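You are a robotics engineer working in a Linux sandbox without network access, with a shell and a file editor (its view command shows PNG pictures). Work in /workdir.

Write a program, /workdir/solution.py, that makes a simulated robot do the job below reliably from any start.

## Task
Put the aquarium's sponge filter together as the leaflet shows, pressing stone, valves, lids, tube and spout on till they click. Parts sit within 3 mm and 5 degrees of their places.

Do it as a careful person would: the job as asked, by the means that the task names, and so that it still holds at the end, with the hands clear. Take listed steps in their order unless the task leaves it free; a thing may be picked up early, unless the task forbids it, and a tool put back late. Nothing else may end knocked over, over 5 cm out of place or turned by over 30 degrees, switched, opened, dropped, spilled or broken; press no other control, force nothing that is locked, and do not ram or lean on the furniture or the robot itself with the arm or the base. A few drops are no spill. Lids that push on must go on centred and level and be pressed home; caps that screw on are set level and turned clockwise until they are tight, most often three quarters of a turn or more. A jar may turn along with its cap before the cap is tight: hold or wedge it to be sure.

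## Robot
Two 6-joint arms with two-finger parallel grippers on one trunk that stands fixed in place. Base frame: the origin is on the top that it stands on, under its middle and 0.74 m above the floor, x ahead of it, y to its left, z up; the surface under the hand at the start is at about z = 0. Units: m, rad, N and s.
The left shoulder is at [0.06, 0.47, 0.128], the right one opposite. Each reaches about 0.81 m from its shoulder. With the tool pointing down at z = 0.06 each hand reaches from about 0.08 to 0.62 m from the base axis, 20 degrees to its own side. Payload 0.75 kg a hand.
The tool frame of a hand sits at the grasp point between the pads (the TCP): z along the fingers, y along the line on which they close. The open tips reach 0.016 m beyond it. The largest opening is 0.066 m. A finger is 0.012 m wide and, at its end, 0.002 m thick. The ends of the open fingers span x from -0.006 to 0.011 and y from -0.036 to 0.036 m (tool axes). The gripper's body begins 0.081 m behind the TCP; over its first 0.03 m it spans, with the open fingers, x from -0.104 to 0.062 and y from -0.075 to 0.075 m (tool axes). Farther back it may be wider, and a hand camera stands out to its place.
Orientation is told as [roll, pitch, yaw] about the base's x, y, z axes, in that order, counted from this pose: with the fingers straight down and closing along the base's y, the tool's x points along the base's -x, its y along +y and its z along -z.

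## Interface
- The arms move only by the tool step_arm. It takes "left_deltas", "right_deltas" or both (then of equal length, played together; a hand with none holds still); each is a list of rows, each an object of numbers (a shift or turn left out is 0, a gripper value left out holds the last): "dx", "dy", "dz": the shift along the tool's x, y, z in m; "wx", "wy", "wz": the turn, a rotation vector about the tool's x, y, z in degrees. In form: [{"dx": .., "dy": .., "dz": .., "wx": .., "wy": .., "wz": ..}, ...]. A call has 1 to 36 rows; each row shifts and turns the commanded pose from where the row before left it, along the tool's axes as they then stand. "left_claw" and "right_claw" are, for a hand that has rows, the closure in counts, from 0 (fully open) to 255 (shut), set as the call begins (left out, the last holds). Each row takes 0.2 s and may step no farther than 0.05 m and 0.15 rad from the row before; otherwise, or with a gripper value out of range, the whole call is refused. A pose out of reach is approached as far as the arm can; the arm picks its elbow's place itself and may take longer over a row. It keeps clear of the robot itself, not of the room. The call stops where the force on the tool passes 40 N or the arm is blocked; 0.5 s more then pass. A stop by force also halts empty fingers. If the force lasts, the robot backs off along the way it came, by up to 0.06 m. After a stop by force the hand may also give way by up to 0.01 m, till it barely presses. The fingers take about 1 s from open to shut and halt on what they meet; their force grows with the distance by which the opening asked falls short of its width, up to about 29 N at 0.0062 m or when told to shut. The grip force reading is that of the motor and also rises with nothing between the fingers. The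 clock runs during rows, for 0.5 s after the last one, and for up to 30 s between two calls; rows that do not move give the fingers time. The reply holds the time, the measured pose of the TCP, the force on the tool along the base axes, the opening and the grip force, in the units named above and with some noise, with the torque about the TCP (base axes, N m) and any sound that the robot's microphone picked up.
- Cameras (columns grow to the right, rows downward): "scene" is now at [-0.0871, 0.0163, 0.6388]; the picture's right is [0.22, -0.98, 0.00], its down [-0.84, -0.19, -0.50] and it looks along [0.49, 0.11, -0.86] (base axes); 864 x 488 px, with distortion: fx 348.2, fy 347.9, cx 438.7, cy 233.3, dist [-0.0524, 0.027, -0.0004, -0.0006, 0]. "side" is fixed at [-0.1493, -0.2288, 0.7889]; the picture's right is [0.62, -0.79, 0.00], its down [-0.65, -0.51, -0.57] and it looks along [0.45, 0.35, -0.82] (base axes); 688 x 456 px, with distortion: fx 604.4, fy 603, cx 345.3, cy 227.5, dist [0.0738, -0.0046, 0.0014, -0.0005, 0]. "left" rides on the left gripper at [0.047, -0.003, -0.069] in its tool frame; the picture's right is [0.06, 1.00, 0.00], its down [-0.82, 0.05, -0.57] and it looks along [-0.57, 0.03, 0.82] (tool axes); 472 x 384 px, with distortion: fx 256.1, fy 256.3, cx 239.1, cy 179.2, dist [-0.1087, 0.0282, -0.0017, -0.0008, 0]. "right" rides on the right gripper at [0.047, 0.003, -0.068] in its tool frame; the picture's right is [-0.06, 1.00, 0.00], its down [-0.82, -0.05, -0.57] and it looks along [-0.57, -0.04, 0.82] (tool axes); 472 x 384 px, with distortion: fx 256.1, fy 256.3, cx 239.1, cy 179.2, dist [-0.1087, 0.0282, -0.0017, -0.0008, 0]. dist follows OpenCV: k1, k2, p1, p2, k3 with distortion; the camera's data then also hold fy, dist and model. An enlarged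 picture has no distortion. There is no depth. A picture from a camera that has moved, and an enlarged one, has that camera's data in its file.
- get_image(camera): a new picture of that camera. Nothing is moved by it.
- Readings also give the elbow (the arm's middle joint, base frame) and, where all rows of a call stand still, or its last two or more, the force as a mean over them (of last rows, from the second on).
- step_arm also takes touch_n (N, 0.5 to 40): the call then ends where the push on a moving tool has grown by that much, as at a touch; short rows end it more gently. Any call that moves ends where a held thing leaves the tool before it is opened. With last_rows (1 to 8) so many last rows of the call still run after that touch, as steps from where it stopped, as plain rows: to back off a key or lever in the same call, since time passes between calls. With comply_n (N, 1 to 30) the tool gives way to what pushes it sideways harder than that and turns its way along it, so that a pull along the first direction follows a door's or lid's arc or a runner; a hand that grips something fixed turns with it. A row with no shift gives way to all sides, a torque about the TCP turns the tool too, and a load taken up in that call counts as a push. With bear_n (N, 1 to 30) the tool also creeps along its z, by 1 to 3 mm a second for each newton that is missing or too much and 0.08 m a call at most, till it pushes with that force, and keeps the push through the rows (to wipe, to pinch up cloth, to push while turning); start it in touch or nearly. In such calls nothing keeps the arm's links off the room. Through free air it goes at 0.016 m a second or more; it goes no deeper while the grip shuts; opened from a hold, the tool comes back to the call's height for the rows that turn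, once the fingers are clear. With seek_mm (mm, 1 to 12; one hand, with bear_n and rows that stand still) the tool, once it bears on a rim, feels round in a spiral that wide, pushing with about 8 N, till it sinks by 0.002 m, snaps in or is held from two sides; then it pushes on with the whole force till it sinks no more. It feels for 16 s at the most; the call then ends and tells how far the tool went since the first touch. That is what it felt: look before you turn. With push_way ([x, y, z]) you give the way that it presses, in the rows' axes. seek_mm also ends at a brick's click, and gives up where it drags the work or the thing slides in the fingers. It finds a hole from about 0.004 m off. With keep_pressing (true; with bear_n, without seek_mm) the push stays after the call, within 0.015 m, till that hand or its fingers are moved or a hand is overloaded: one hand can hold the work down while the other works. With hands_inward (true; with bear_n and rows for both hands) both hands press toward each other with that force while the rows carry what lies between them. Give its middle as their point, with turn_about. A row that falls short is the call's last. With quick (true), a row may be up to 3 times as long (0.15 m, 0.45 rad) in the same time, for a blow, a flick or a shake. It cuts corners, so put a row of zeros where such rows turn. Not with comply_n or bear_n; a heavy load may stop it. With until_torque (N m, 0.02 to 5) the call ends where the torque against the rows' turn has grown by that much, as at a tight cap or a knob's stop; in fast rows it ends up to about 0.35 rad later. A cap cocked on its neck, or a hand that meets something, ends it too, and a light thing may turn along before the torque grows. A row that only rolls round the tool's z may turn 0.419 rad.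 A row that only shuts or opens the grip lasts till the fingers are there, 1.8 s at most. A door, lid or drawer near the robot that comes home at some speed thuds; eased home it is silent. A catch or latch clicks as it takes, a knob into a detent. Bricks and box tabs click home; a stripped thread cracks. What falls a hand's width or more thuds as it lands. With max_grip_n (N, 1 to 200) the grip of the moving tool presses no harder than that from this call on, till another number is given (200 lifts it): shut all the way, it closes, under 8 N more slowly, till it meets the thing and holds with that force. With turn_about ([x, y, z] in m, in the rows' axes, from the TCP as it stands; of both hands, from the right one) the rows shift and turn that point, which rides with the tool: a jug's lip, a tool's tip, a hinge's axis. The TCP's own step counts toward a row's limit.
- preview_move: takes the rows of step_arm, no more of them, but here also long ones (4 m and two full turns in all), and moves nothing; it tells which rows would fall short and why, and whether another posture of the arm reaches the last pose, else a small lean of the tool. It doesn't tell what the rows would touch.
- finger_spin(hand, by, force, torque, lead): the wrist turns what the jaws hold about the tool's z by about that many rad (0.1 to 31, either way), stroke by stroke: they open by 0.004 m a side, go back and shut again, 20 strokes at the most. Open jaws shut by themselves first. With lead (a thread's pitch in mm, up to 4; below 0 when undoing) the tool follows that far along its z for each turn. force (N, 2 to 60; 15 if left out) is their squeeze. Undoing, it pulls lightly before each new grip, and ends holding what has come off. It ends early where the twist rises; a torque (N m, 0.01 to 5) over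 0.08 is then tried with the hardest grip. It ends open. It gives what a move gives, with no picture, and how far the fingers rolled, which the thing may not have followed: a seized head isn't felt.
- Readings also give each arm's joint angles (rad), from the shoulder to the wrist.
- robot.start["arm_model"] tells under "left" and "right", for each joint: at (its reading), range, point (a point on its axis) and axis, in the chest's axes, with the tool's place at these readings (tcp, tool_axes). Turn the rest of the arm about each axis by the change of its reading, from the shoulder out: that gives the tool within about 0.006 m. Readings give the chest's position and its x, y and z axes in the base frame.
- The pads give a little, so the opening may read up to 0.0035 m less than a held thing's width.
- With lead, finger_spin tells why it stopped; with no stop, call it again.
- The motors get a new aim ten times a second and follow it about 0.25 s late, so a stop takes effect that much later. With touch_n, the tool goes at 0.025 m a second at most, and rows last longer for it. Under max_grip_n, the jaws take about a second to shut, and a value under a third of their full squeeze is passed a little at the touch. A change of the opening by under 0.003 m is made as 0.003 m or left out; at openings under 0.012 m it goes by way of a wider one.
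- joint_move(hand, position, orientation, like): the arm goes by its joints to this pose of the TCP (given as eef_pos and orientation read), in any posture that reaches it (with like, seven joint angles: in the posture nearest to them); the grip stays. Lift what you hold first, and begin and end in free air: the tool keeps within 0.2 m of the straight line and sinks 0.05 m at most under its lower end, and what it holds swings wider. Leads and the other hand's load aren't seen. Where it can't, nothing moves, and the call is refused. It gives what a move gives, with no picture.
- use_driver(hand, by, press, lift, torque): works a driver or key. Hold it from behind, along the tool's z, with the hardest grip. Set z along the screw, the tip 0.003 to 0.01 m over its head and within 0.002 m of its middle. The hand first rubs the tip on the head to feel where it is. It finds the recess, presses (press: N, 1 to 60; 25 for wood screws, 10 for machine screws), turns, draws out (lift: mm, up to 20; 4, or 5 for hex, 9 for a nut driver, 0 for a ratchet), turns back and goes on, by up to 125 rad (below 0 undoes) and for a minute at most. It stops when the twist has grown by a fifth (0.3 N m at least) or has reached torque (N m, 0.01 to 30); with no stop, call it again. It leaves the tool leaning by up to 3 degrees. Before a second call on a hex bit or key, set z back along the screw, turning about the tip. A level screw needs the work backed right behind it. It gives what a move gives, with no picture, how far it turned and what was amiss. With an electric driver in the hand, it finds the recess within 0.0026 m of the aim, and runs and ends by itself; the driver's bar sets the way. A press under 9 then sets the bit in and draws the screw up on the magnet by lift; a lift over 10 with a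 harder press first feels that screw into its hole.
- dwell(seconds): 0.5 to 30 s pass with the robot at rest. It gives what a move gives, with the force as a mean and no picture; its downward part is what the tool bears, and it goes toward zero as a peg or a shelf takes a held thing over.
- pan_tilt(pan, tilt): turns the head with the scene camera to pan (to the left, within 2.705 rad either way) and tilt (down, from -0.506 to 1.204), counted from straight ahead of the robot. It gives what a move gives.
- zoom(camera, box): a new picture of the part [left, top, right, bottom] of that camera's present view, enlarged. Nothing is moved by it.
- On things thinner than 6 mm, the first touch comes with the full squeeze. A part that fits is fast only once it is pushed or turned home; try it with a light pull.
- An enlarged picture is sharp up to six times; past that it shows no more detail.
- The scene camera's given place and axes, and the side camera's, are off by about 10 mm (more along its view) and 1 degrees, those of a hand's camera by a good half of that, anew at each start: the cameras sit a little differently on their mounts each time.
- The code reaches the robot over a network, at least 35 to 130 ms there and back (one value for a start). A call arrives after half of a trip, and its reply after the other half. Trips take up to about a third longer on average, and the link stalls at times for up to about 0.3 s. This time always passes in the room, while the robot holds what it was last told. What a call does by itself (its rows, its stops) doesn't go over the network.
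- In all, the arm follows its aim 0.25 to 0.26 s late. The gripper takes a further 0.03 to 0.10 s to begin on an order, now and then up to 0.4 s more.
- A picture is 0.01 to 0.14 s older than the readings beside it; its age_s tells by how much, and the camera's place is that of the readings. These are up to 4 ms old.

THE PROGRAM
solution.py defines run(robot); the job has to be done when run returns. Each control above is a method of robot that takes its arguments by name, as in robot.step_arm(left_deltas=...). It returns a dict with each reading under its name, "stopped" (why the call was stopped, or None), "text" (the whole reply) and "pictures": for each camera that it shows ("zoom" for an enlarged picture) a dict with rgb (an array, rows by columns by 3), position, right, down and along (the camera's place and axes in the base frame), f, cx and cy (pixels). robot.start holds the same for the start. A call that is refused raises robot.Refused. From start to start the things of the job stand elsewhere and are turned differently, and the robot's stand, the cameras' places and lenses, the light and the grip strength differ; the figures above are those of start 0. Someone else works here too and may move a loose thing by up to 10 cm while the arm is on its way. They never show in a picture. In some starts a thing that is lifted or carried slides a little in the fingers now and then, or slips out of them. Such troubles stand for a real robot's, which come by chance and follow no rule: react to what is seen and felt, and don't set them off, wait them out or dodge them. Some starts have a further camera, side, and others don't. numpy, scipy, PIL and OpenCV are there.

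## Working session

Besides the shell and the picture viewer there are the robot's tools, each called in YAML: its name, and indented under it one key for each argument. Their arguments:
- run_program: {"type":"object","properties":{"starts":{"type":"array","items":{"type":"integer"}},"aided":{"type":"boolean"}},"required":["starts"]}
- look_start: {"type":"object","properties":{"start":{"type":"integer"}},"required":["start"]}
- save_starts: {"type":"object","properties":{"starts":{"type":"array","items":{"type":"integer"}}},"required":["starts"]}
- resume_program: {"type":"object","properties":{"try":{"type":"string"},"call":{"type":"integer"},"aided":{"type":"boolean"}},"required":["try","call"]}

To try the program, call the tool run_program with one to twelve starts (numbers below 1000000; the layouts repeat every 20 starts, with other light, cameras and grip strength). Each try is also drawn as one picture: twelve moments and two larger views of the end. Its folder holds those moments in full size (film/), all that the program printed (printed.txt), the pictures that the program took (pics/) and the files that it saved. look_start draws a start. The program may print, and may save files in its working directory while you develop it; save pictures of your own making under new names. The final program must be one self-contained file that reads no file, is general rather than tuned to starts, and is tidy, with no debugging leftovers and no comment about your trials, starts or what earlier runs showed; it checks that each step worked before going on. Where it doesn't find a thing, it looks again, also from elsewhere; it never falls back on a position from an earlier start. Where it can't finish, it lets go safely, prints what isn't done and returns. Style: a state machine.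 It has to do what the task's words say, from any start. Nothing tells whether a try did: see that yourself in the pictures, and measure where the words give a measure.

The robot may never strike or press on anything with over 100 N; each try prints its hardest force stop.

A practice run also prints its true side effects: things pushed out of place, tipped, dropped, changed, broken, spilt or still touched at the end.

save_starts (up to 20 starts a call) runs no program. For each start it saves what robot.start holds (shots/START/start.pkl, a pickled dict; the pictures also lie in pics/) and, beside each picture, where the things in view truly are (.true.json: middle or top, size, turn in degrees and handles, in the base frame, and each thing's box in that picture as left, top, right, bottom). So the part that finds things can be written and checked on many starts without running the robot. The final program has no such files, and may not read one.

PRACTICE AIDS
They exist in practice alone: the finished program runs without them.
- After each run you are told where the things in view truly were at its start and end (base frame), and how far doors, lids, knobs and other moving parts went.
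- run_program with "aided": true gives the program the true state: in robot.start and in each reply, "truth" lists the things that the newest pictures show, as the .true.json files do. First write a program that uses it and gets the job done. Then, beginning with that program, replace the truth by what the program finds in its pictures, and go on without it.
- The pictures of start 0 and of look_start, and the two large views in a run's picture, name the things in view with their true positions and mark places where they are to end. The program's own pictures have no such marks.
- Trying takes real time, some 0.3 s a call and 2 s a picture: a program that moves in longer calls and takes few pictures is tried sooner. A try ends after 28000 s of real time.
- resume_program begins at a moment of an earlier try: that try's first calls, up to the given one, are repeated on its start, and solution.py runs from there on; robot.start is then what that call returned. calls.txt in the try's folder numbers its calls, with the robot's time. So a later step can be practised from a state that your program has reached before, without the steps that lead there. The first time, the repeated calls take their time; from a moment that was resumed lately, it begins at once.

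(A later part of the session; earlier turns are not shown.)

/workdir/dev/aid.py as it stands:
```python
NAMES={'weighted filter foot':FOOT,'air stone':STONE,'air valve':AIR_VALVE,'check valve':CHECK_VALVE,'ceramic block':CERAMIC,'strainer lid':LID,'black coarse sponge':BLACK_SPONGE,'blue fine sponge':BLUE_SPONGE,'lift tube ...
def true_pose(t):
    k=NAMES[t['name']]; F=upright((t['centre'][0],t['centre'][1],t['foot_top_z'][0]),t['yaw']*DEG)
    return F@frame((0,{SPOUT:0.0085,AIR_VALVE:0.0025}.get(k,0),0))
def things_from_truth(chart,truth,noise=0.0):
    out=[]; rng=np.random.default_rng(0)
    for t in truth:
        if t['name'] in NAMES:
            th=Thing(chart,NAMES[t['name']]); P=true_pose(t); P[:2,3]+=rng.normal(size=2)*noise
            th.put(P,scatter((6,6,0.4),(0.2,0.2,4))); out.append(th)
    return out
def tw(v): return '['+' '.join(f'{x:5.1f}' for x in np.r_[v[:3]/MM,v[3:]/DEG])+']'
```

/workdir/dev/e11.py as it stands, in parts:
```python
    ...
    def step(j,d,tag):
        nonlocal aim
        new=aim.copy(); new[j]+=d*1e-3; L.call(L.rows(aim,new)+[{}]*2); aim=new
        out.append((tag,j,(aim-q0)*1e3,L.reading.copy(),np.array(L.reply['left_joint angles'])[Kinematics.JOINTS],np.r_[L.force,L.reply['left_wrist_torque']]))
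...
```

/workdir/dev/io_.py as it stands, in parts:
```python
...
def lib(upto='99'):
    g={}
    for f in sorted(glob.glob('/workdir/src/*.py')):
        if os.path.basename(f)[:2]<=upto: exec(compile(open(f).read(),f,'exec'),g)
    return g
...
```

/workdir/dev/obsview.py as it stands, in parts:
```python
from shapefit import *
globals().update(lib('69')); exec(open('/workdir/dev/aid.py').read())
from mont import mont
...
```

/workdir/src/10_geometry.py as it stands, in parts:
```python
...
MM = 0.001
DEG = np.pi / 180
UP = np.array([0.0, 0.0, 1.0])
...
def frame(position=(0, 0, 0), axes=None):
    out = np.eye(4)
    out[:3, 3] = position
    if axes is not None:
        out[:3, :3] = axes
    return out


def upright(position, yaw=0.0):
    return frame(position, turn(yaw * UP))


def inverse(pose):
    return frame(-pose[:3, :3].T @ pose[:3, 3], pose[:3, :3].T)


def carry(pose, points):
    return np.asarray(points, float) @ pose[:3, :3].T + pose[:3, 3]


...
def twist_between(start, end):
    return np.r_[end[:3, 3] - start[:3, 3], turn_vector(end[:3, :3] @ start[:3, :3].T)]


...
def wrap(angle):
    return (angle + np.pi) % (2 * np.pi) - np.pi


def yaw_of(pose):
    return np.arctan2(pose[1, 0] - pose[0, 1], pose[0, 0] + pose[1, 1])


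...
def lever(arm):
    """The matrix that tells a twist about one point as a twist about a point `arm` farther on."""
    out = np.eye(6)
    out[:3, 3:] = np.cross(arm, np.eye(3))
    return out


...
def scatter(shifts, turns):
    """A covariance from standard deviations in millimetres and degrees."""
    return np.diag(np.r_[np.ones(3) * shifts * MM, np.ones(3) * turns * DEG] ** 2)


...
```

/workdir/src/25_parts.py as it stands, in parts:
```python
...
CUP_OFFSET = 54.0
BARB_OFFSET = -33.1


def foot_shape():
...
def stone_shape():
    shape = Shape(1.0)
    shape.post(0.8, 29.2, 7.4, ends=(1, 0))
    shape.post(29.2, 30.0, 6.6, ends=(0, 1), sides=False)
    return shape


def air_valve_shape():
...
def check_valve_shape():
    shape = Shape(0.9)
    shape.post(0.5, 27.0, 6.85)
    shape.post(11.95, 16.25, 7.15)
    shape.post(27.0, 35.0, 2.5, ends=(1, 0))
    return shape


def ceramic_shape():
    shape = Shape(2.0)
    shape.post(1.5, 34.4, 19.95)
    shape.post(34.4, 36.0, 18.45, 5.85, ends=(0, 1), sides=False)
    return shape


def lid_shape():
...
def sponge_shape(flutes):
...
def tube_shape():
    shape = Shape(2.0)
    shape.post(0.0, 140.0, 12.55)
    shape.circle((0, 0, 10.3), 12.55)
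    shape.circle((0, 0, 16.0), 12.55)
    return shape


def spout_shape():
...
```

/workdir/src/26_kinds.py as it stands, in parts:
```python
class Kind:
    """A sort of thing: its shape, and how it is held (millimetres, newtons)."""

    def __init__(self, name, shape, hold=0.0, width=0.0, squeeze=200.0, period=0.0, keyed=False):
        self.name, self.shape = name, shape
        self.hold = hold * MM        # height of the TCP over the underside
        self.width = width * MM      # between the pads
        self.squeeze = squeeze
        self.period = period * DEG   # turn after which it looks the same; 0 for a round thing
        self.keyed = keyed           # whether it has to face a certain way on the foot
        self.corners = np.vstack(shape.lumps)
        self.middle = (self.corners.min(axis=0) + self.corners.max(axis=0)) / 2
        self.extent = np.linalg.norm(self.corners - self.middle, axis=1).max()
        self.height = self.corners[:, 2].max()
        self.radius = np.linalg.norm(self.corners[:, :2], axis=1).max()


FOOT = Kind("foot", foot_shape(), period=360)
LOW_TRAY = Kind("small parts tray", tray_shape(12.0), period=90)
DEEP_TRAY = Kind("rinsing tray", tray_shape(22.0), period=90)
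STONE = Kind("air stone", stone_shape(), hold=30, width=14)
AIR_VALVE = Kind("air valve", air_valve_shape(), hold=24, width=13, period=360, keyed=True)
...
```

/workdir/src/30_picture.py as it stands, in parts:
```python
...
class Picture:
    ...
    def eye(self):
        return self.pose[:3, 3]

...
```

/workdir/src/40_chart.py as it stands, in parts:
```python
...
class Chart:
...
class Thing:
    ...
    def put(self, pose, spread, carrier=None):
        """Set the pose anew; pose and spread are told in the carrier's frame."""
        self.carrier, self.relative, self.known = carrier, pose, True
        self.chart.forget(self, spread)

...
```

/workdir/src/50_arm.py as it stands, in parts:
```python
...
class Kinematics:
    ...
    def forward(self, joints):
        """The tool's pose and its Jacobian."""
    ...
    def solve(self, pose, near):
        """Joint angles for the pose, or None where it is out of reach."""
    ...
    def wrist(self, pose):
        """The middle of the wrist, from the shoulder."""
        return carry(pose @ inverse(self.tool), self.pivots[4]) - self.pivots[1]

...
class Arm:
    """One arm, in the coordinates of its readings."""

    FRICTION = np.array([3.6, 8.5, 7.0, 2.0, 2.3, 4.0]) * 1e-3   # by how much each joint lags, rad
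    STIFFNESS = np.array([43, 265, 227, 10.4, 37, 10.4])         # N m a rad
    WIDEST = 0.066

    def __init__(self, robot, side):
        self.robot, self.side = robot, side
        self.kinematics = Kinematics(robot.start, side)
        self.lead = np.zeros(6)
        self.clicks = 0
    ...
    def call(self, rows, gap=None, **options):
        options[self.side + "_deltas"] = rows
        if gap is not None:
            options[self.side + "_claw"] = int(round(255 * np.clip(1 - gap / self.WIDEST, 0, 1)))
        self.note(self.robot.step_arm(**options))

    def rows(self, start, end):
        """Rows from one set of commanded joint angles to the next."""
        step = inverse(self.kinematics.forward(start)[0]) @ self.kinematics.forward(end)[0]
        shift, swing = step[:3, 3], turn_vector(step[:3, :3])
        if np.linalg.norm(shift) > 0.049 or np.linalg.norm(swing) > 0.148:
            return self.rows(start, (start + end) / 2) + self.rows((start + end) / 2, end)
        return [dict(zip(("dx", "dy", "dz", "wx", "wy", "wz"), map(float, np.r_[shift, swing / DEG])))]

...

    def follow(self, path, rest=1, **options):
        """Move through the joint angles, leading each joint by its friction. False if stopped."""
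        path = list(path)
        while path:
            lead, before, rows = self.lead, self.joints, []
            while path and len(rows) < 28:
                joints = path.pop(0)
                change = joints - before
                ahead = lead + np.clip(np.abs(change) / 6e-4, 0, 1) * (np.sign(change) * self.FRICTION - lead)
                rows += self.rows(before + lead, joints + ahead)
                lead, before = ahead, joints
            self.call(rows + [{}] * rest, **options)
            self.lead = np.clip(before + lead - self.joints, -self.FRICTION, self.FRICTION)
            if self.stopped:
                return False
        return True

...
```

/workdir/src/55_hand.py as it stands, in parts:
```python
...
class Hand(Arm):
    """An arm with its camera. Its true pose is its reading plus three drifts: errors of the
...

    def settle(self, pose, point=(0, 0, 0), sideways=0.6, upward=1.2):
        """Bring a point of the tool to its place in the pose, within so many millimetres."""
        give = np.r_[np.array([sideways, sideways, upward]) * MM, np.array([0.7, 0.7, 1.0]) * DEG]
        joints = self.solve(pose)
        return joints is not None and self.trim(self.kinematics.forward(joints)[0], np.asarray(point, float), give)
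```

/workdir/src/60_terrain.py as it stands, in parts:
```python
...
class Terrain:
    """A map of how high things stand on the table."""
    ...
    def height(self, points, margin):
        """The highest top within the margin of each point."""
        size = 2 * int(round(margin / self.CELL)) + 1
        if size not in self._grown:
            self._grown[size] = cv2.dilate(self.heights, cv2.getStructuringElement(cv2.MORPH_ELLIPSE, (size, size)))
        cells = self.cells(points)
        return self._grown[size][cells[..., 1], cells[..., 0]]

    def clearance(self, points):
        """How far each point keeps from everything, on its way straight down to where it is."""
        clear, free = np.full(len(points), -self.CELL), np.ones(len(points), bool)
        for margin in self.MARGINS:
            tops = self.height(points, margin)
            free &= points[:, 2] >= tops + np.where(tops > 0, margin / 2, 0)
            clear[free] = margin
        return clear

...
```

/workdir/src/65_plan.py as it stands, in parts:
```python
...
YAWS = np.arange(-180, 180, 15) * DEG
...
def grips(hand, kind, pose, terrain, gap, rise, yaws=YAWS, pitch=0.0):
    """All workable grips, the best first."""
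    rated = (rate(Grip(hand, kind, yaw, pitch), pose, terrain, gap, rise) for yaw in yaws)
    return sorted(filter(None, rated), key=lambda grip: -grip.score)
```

View /tmp/m.png

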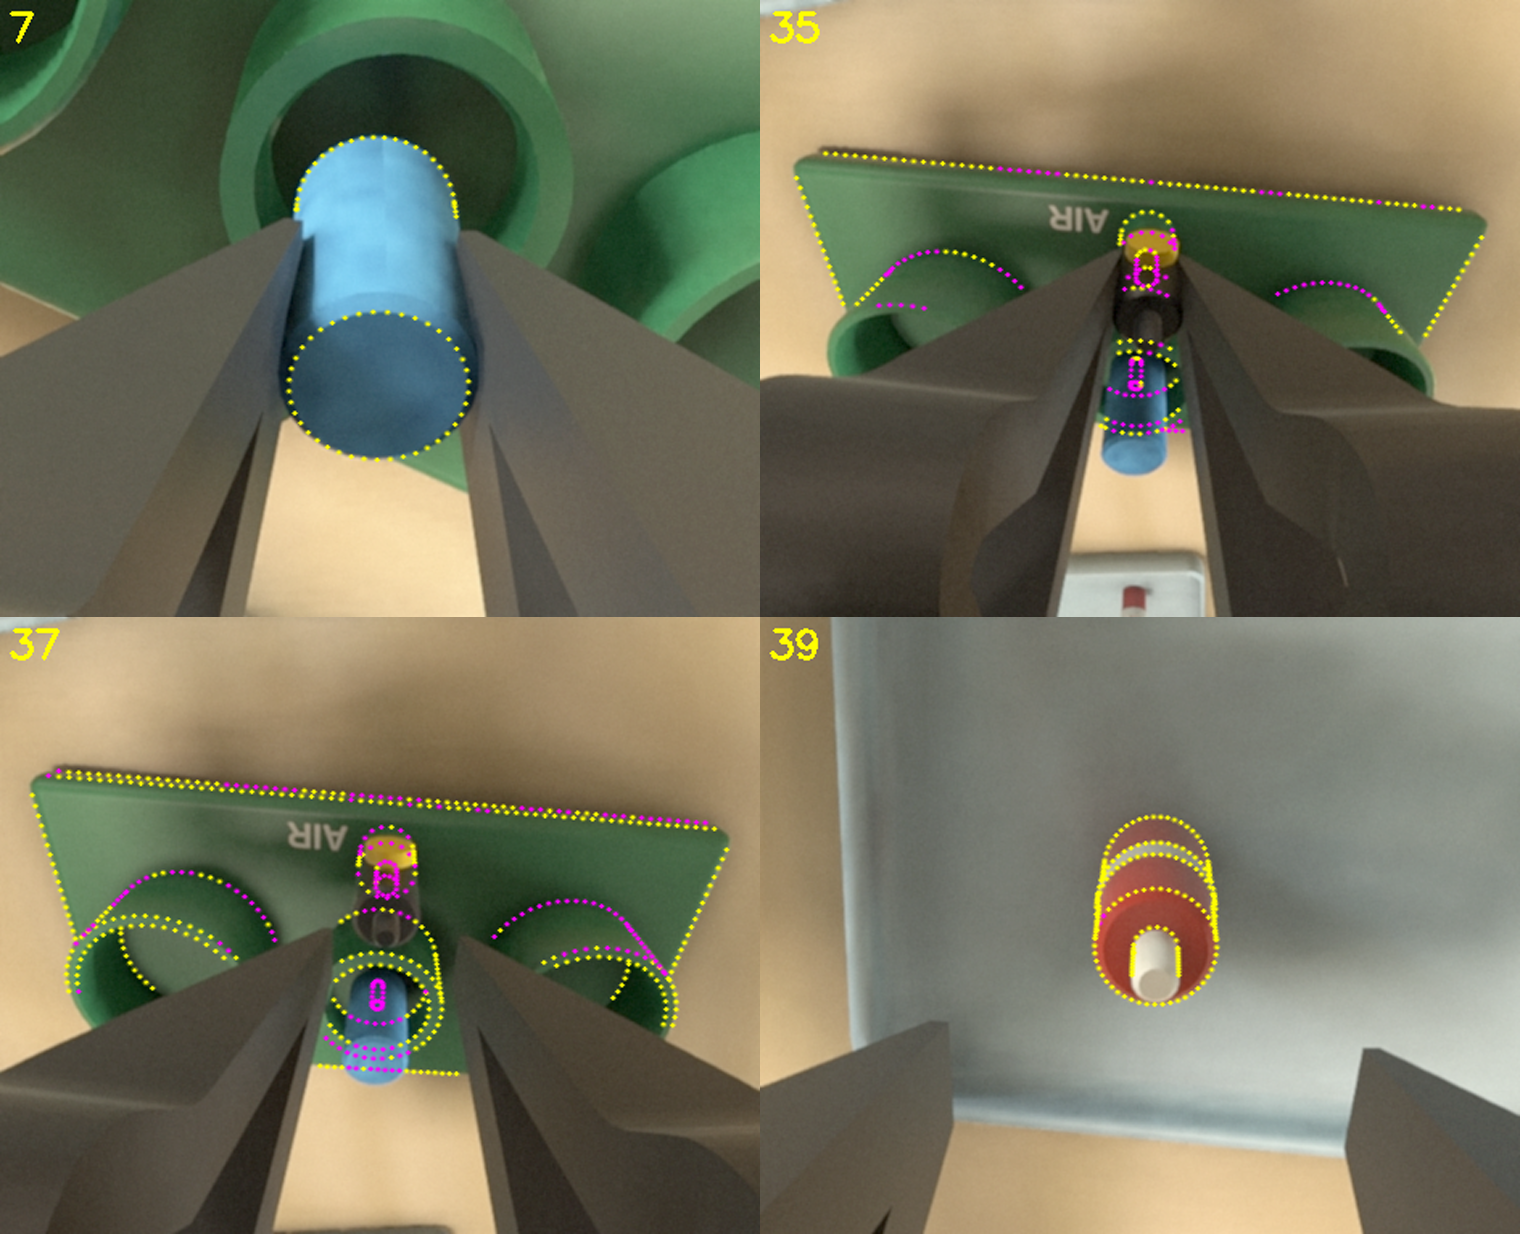

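```bash
cd /workdir && python3 - <<'E'
s=open('/workdir/src/50_arm.py').read()
s=s.replace("FRICTION = np.array([3.6, 8.5, 7.0, 2.0, 2.3, 4.0])","FRICTION = np.array([4.2, 8.8, 7.3, 3.2, 3.0, 4.0])")
a=s.index("    def follow(")
s=s[:a]+'''    def drive(self, aims, rest=1, loaded=False, **options):
        """Command the joint angles one after the other. False if the call was stopped."""
        before, stages = self.joints, [self.joints + self.lead, *aims]
        self.call([row for pair in zip(stages, stages[1:]) for row in self.rows(*pair)] + [{}] * rest, **options)
        self.lead = np.zeros(6) if self.stopped else aims[-1] - self.joints
        if not loaded:
            moved = self.joints - before
            slid = np.clip((np.abs(moved) - 1.5e-3) / 4e-3, 0, 0.4) * (np.sign(moved) == np.sign(self.lead))
            self.lead += slid * (np.sign(moved) * self.FRICTION - self.lead)
            self.lead = np.clip(self.lead, -self.FRICTION - 1e-3, self.FRICTION + 1e-3)
        return not self.stopped

    def follow(self, path, rest=1, **options):
        """Move through the joint angles, leading each joint by its friction. False if stopped."""
        for first in range(0, len(path), 22):
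            lead, before, aims = self.lead, self.joints, []
            for joints in path[first:first + 22]:
                change = joints - before
                lead = lead + np.clip(np.abs(change) / 6e-4, 0, 1) * (np.sign(change) * self.FRICTION - lead)
                aims.append(joints + lead)
                before = joints
            if not self.drive(aims, rest, **options):
                return False
        return True

    def jog(self, change, loaded=False):
        """Turn some joints a little while the others rest in the middle of their play."""
        aim = self.joints + np.sign(change) * self.FRICTION
        return self.drive([aim + change / 2, aim + change], loaded=loaded)

    def shoulder_dip(self, joints, depth):
        """The turn of the shoulder alone that lowers the tool so far: the steadiest way down."""
        return np.eye(6)[1] * -depth / self.kinematics.forward(joints)[1][2, 1]

    def bear(self, joints, force, rows=2):
        """Aim at the joint angles, and past them by what it takes to press straight down so hard."""
        pose, jacobian = self.kinematics.forward(joints)
        sinking = np.linalg.solve(jacobian, np.r_[-UP, 0, 0, 0])
        to_wrist = self.kinematics.wrist(pose) + self.kinematics.pivots[1] - pose[:3, 3]
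        torques = (lever(to_wrist) @ jacobian)[2] * -force
        drag = np.clip(sinking, -1, 1) * self.FRICTION * (0, 1, 1, 0, 0.6, 0) * (force > 0)
        aim = joints + drag + torques / self.STIFFNESS
        return self.drive(np.linspace(self.joints + self.lead, aim, rows + 1)[1:], loaded=True)

    def trim(self, goal, point, give):
        """Work a point of the tool to where the goal's joint angles put it, moving as few of
        the sticky joints as will do. `give` is the twist that is good enough."""
        target, weights = self.kinematics.forward(goal)[0] @ frame(point), 1 / np.asarray(give)
        for _ in range(14):
            now, jacobian = self.kinematics.forward(self.joints)
            error = weights * twist_between(now @ frame(point), target)
            if np.linalg.norm(error[:2]) < 1 and np.abs(error[2:]).max() < 1:
                return True
            jacobian = weights[:, None] * (lever(now[:3, :3] @ point) @ jacobian)
            options = []
            for chosen in itertools.islice(itertools.product((False, True), repeat=6), 1, None):
                change, chosen = np.zeros(6), np.array(chosen)
                used = jacobian[:, chosen]
                change[chosen] = np.linalg.solve(used.T @ used + 1e2 * np.eye(chosen.sum()), used.T @ error)
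                cost = np.sum((jacobian @ change - error) ** 2) + np.sum((used * 0.7e-3) ** 2)
                options.append((cost, change))
            if not self.jog(min(options, key=lambda option: option[0])[1]):
                break
        return False
'''
open('/workdir/src/50_arm.py','w').write(s)
s=open('/workdir/src/55_hand.py').read()
a=s.index("    def settle(")
s=s[:a]+'''    def settle(self, pose, point=(0, 0, 0), sideways=0.6, upward=1.2, short=0.0):
        """Bring a point of the tool to its place in the pose, within so many millimetres;
        or to where a dip of the shoulder by `short` will take it there."""
        give = np.r_[np.array([sideways, sideways, upward]) * MM, np.array([0.9, 0.9, 1.2]) * DEG]
        joints = self.solve(pose)
        if joints is None:
            return False
        return self.trim(joints - self.shoulder_dip(joints, short), np.asarray(point, float), give)
'''
open('/workdir/src/55_hand.py','w').write(s)

s=open('/workdir/src/26_kinds.py').read()
s=s.replace("def __init__(self, name, shape, hold=0.0, width=0.0, squeeze=200.0, period=0.0, keyed=False):","def __init__(self, name, shape, hold=0.0, width=0.0, squeeze=200.0, period=0.0, facing=None, ledge=None):")
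s=s.replace("""        self.keyed = keyed           # whether it has to face a certain way on the foot
""","""        self.facing = facing         # for a thing that has to point a certain way: the hand's best heading on it
        self.ledge = ledge           # where the fingertips can press it home: (y, z)
""")
a=s.index("STONE = Kind")
s=s[:a]+'''STONE = Kind("air stone", stone_shape(), hold=30, width=14, ledge=(0, 30))
AIR_VALVE = Kind("air valve", air_valve_shape(), hold=24, width=13, period=360, facing=90, ledge=(0, 25))
CHECK_VALVE = Kind("check valve", check_valve_shape(), hold=24, width=13, ledge=(0, 27))
CERAMIC = Kind("ceramic block", ceramic_shape(), hold=44, width=39)
LID = Kind("strainer lid", lid_shape(), hold=43, width=16, ledge=(0, 24))
BLACK_SPONGE = Kind("black sponge", sponge_shape(8), hold=56, width=50, squeeze=8, period=45)
BLUE_SPONGE = Kind("blue sponge", sponge_shape(12), hold=56, width=50, squeeze=8, period=30)
TUBE = Kind("lift tube", tube_shape(), hold=112, width=24, ledge=(0, 140))
SPOUT = Kind("spout", spout_shape(), hold=22, width=30, period=360, facing=-90, ledge=(-9, 48))


class Step:
    """One part of the leaflet and its place on the foot (millimetres).

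    `travel` is its way from the rim of the close fit down to its seat, `depth` its way from
    where it could first touch anything.
    """

    def __init__(self, kind, seat, travel, depth=None, host=None, clicks=True):
        self.kind, self.host, self.clicks = kind, host, clicks
        self.seat = frame(np.multiply(seat, MM))
        self.travel, self.depth = travel * MM, (depth or travel) * MM
        self.part = None
        self.done = False


def leaflet():
    """The steps in their order. Knob and outlet point along the foot's -y, as their own -y do."""
    stone = Step(STONE, (0, 0, 26), 8)
    air_valve = Step(AIR_VALVE, (0, BARB_OFFSET, 24), 9)
    check_valve = Step(CHECK_VALVE, (0, BARB_OFFSET, 50), 8, host=air_valve)
    sides = (-CUP_OFFSET, CUP_OFFSET)
    ceramics = [Step(CERAMIC, (x, 0, 12), 26, clicks=False) for x in sides]
    lids = [Step(LID, (x, 0, 30), 8, 18) for x in sides]
    sponges = [Step(kind, (x, 0, 53), 70, 72, lid, clicks=False)
               for kind, x, lid in zip((BLACK_SPONGE, BLUE_SPONGE), sides, lids)]
    tube = Step(TUBE, (0, 0, 24), 12, 32)
    spout = Step(SPOUT, (0, 0, 150), 14, host=tube)
    return [stone, air_valve, check_valve, *ceramics, *lids, *sponges, tube, spout]
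'''
open('/workdir/src/26_kinds.py','w').write(s)
E
cat >> src/65_plan.py <<'E'


def opening(kind, room):
    return min(kind.width + room, Arm.WIDEST)


def headings(kind, pose):
    """The headings from which the hand may take a thing; one that has to point has two."""
    if kind.facing is None:
        return YAWS
    return yaw_of(pose) + kind.facing * DEG + np.array([0, np.pi])


class Plan:
    """A part, the grip that takes it, and the grip that leaves it: on its seat, or on a spot
    from which it can be taken again."""

    def __init__(self, part, take, leave, spot=None):
        self.part, self.take, self.leave, self.spot = part, take, leave, spot
        self.score = take.score + leave.score


class Planner:
    """Finds the best way to bring one loose part to its seat."""

    def __init__(self, hands, things, part, step, seat):
        self.hands, self.part, self.kind = hands, part, part.kind
        self.terrain = Terrain([thing for thing in things if thing is not part])
        gap, rise = opening(self.kind, 10 * MM), step.depth + 12 * MM
        self.seat = seat
        self.seatings = {hand: grips(hand, self.kind, seat, self.terrain, gap, rise, headings(self.kind, seat))
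                         for hand in hands}

    def takes(self, hand, pose, yaws, pitch=0.0):
        return grips(hand, self.kind, pose, self.terrain, opening(self.kind, 22 * MM), 20 * MM, yaws, pitch)

    def direct(self, pose):
        """The best plan that seats the part from this pose in one go, or None."""
        plans = []
        for hand, seatings in self.seatings.items():
            if self.kind.facing is None and seatings:
                plans += [Plan(self.part, take, seatings[0]) for take in self.takes(hand, pose, YAWS)[:1]]
            elif seatings:
                for seating in seatings:
                    heading = wrap(seating.yaw - yaw_of(self.seat))
                    for take in self.takes(hand, pose, [yaw_of(pose) + heading]):
                        plans.append(Plan(self.part, take, seating))
                        plans[-1].score -= 1.0 - np.cos(heading - self.kind.facing * DEG)
        return max(plans, key=lambda plan: plan.score, default=None)

    def spots(self, giver):
        """Level, open places that the giver and a hand that can seat the part both reach."""
        takers = [hand for hand in self.hands if self.seatings[hand]]
        ground = np.array(list(itertools.product(np.arange(0.10, 0.42, 0.01), np.arange(-0.3, 0.45, 0.01), [0.0])))
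        cost = np.zeros(len(ground))
        for hands in ([giver], takers):
            reach = np.min([np.linalg.norm((ground - hand.kinematics.pivots[0])[:, :2], axis=1) for hand in hands], 0)
            cost += np.maximum(0, reach - 0.5) * 60 + np.maximum(0, 0.25 - reach) * 60
        for margin, level, penalty in ((10 * MM, 0, 100), (20 * MM, 0, 1), (50 * MM, 30 * MM, 1),
                                       (80 * MM, 90 * MM, 1.5), (110 * MM, 120 * MM, 0.5)):
            cost += penalty * (self.terrain.height(ground, margin + self.kind.radius) > level)
        cost += 3 * np.linalg.norm(ground - self.seat[:3, 3], axis=1)
        chosen = []
        for index in np.argsort(cost)[:200]:
            if cost[index] < 100 and all(np.linalg.norm(ground[index] - other) > 0.025 for other in chosen):
                chosen.append(ground[index])
        return [spot + self.terrain.floor(spot) * UP for spot in chosen[:10]]

    def relay(self):
        """The best plan that sets the part down where a direct plan can take it, or None."""
        pose, plans = self.part.pose, []
        for pitch, giver in itertools.product(np.array([0, 15, 25, 35]) * DEG, self.hands):
            takes = self.takes(giver, pose, headings(self.kind, pose), pitch)
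            if not takes or any(plan.score > takes[0].score - 2 for plan in plans):
                continue
            for spot in self.spots(giver):
                stand = frame(spot)
                for leave in grips(giver, self.kind, stand, self.terrain, opening(self.kind, 14 * MM),
                                   20 * MM, YAWS[::2], pitch)[:1 if self.kind.facing is None else 3]:
                    stand = upright(spot, yaw_of(pose) + leave.yaw - takes[0].yaw)
                    onward = self.direct(stand)
                    if onward:
                        plans.append(Plan(self.part, takes[0], leave, stand))
                        plans[-1].score += onward.score - onward.leave.score
        return max(plans, key=lambda plan: plan.score, default=None)
E
python3 - <<'E'
s=open('/workdir/src/60_terrain.py').read()
s=s.replace('''    def clearance(''','''    def floor(self, point):
        """The level of what a thing set down at this point stands on."""
        trays = [thing for thing in self.things if thing.kind in (LOW_TRAY, DEEP_TRAY)]
        inside = any(np.abs(carry(inverse(tray.pose), point)[:2]).max() < 0.1 for tray in trays)
        return TRAY_FLOOR if inside else 0.0

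    def clearance(''')
open('/workdir/src/60_terrain.py','w').write(s)
s=open('/workdir/src/25_parts.py').read()
s=s.replace("BARB_OFFSET = -33.1\n","BARB_OFFSET = -33.1\nTRAY_FLOOR = 4.0 * MM\n")
open('/workdir/src/25_parts.py','w').write(s)
E
cat > dev/plan0.py <<'E'
from io_ import *
import time
globals().update(lib('69')); exec(open('/workdir/dev/aid.py').read())
class R: pass
for s in map(int,sys.argv[1:]) if sys.argv[1:] else range(20):
    r=R(); r.start=pickle.load(open(f'/workdir/shots/{s}/start.pkl','rb'))
    d={}
    for f in glob.glob(f'/workdir/shots/{s}/pics/*.true.json'):
        for x in json.load(open(f))['things']: d[(x['name'],tuple(x['centre']))]=x
    chart=Chart(); H=[Hand(r,h,chart) for h in('left','right')]
    things=things_from_truth(chart,list(d.values())); foot=[t for t in things if t.kind is FOOT][0]
    out=[]; t0=time.time()
    for st in leaflet():
        c=[t for t in things if t.kind is st.kind and t.carrier is None]
        part=max(c,key=lambda t:t.pose[1,3]); k=st.kind
        P=Planner(H,things,part,st,foot.pose@st.seat); p=P.direct(part.pose); txt=k.name[:3]+':'
        if p is None:
            p=P.relay()
            if p is None: txt+='NONE'
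            else: txt+=f'({p.spot[0,3]*1000:.0f},{p.spot[1,3]*1000:.0f},p{p.take.pitch/DEG:.0f},{-p.score:.0f})'; p=P.direct(p.spot)
        if p: txt+=p.take.hand.side[0]+f'{-p.score:.0f}'
        if k in (CERAMIC,TUBE,SPOUT,BLUE_SPONGE) or '(' in txt or 'NONE' in txt: out.append(txt)
        part.put(st.seat,scatter(1,1),foot)
    print(s,' '.join(out),f'{time.time()-t0:.0f}s')
E
cd dev && python3 plan0.py
```

```text
0 cer:l5 cer:(370,90,p35,5)l5 str:(130,-20,p0,0)l0 blu:(130,-20,p0,0)l0 lif:l0 spo:(130,-70,p0,0)l4 19s
1 cer:l5 cer:(340,100,p35,4)l5 str:(130,50,p0,0)l0 blu:(130,50,p0,0)l0 lif:l0 spo:(140,-50,p0,0)l5 18s
2 cer:l5 cer:(330,50,p35,4)l5 blu:r0 lif:(290,20,p0,0)l0 spo:(340,10,p0,0)l5 20s
3 cer:l5 cer:(380,110,p35,4)l5 str:(130,-50,p0,0)l0 blu:(140,20,p0,0)l0 lif:(140,20,p0,0)l0 spo:(130,-70,p0,0)l5 23s
4 cer:l5 cer:(130,210,p35,5)l5 str:(130,-40,p0,0)l0 blu:(130,-40,p0,0)l0 lif:l0 spo:(130,20,p0,0)l4 17s
5 cer:l5 cer:(400,110,p35,4)l5 str:(130,-40,p0,0)l0 blu:(130,-40,p0,0)l0 lif:l1 spo:(130,-70,p0,0)l3 18s
6 cer:l5 cer:(350,80,p35,5)l5 str:(320,0,p0,0)l0 blu:(340,0,p0,0)l0 lif:(270,-20,p0,0)l0 spo:(360,-20,p0,0)l5 20s
7 cer:l5 cer:(380,90,p35,4)l5 str:(130,-20,p0,0)l0 blu:(130,-20,p0,0)l0 lif:l0 spo:(300,-20,p0,3)l6 17s
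8 cer:l5 cer:(390,190,p35,7)l5 str:(130,0,p0,0)l0 blu:(130,20,p0,0)l0 lif:l0 spo:(130,-70,p0,0)l5 18s
9 cer:l5 cer:(380,110,p35,5)l5 str:(120,-70,p0,0)l0 blu:(120,-70,p0,0)l0 lif:l0 spo:(270,-50,p0,0)l4 18s
10 cer:l5 cer:(380,90,p35,4)l5 str:(130,50,p0,0)l0 blu:(130,50,p0,0)l0 lif:(130,20,p0,0)l0 spo:(130,-70,p0,0)l5 20s
11 cer:l5 cer:(140,200,p35,4)l5 blu:(120,-70,p0,0)l0 lif:l1 spo:(260,-60,p0,3)l7 18s
12 cer:l5 cer:(320,60,p35,4)l5 blu:(330,10,p0,0)l0 lif:(290,-10,p0,0)l0 spo:(360,10,p0,0)l4 22s
13 cer:l5 cer:(130,210,p35,4)l5 str:(130,-40,p0,0)l0 blu:(130,-40,p0,0)l0 lif:l1 spo:(260,-60,p0,3)l6 19s
14 cer:l5 cer:(150,70,p35,4)l5 str:(150,70,p0,0)l0 blu:(150,70,p0,0)l0 lif:l1 spo:(140,40,p0,0)l6 20s
15 cer:l5 cer:(220,190,p25,6)l5 str:(150,70,p0,0)l0 blu:(150,70,p0,0)l0 lif:l1 spo:(130,-70,p0,0)l3 17s
16 cer:l5 cer:(150,60,p35,4)l5 str:(130,-40,p0,0)l0 blu:(130,-40,p0,0)l0 lif:(160,20,p0,0)l0 spo:(130,-70,p0,0)l6 22s
17 cer:l5 cer:(380,120,p35,4)l5 str:(130,-40,p0,0)l0 blu:(130,-40,p0,0)l0 lif:l0 spo:(140,-50,p0,0)l4 18s
18 cer:l5 cer:(210,210,p25,6)l5 str:(110,80,p0,0)l0 blu:(130,-10,p0,0)l0 lif:l0 spo:(130,-70,p0,0)l3 15s
19 cer:l5 cer:(210,40,p35,4)l5 blu:(170,40,p0,0)l0 lif:(150,50,p0,0)l0 spo:(130,0,p0,0)l5 22s
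```

```bash
cd /workdir; ls; ls src dev runs | head -150; wc -l src/*
```

```text
dev
pics
runs
shots
solution.py
src
start0
dev:
aid.py
an1.py
an2.py
base.py
build.py
common.py
drift2.py
e10.py
e11.py
e5.py
e6.py
e7.py
e8.py
e9.py
fit_finger.py
fit_foot.py
fit_parts.py
ident.py
ident2.py
io_.py
kin0.py
logw.py
mont.py
obsview.py
plan0.py
plot.py
shapefit.py
steps.py
stiff.py
stiff2.py

runs:
002_start0
003_start0
004_start0
005_start0
005_start3
005_start8
006_start0
006_start3
007_start0
008_start20
008_start21
008_start22
008_start23
008_start24
008_start25
008_start26
008_start27
008_start28
008_start29
009_start0
010_start0
011_start0
011_start3

src:
10_geometry.py
20_shape.py
25_parts.py
26_kinds.py
30_picture.py
40_chart.py
50_arm.py
55_hand.py
60_terrain.py
65_plan.py
  108 src/10_geometry.py
  134 src/20_shape.py
  124 src/25_parts.py
   62 src/26_kinds.py
  221 src/30_picture.py
  153 src/40_chart.py
  190 src/50_arm.py
  143 src/55_hand.py
   76 src/60_terrain.py
  134 src/65_plan.py
 1345 total
```

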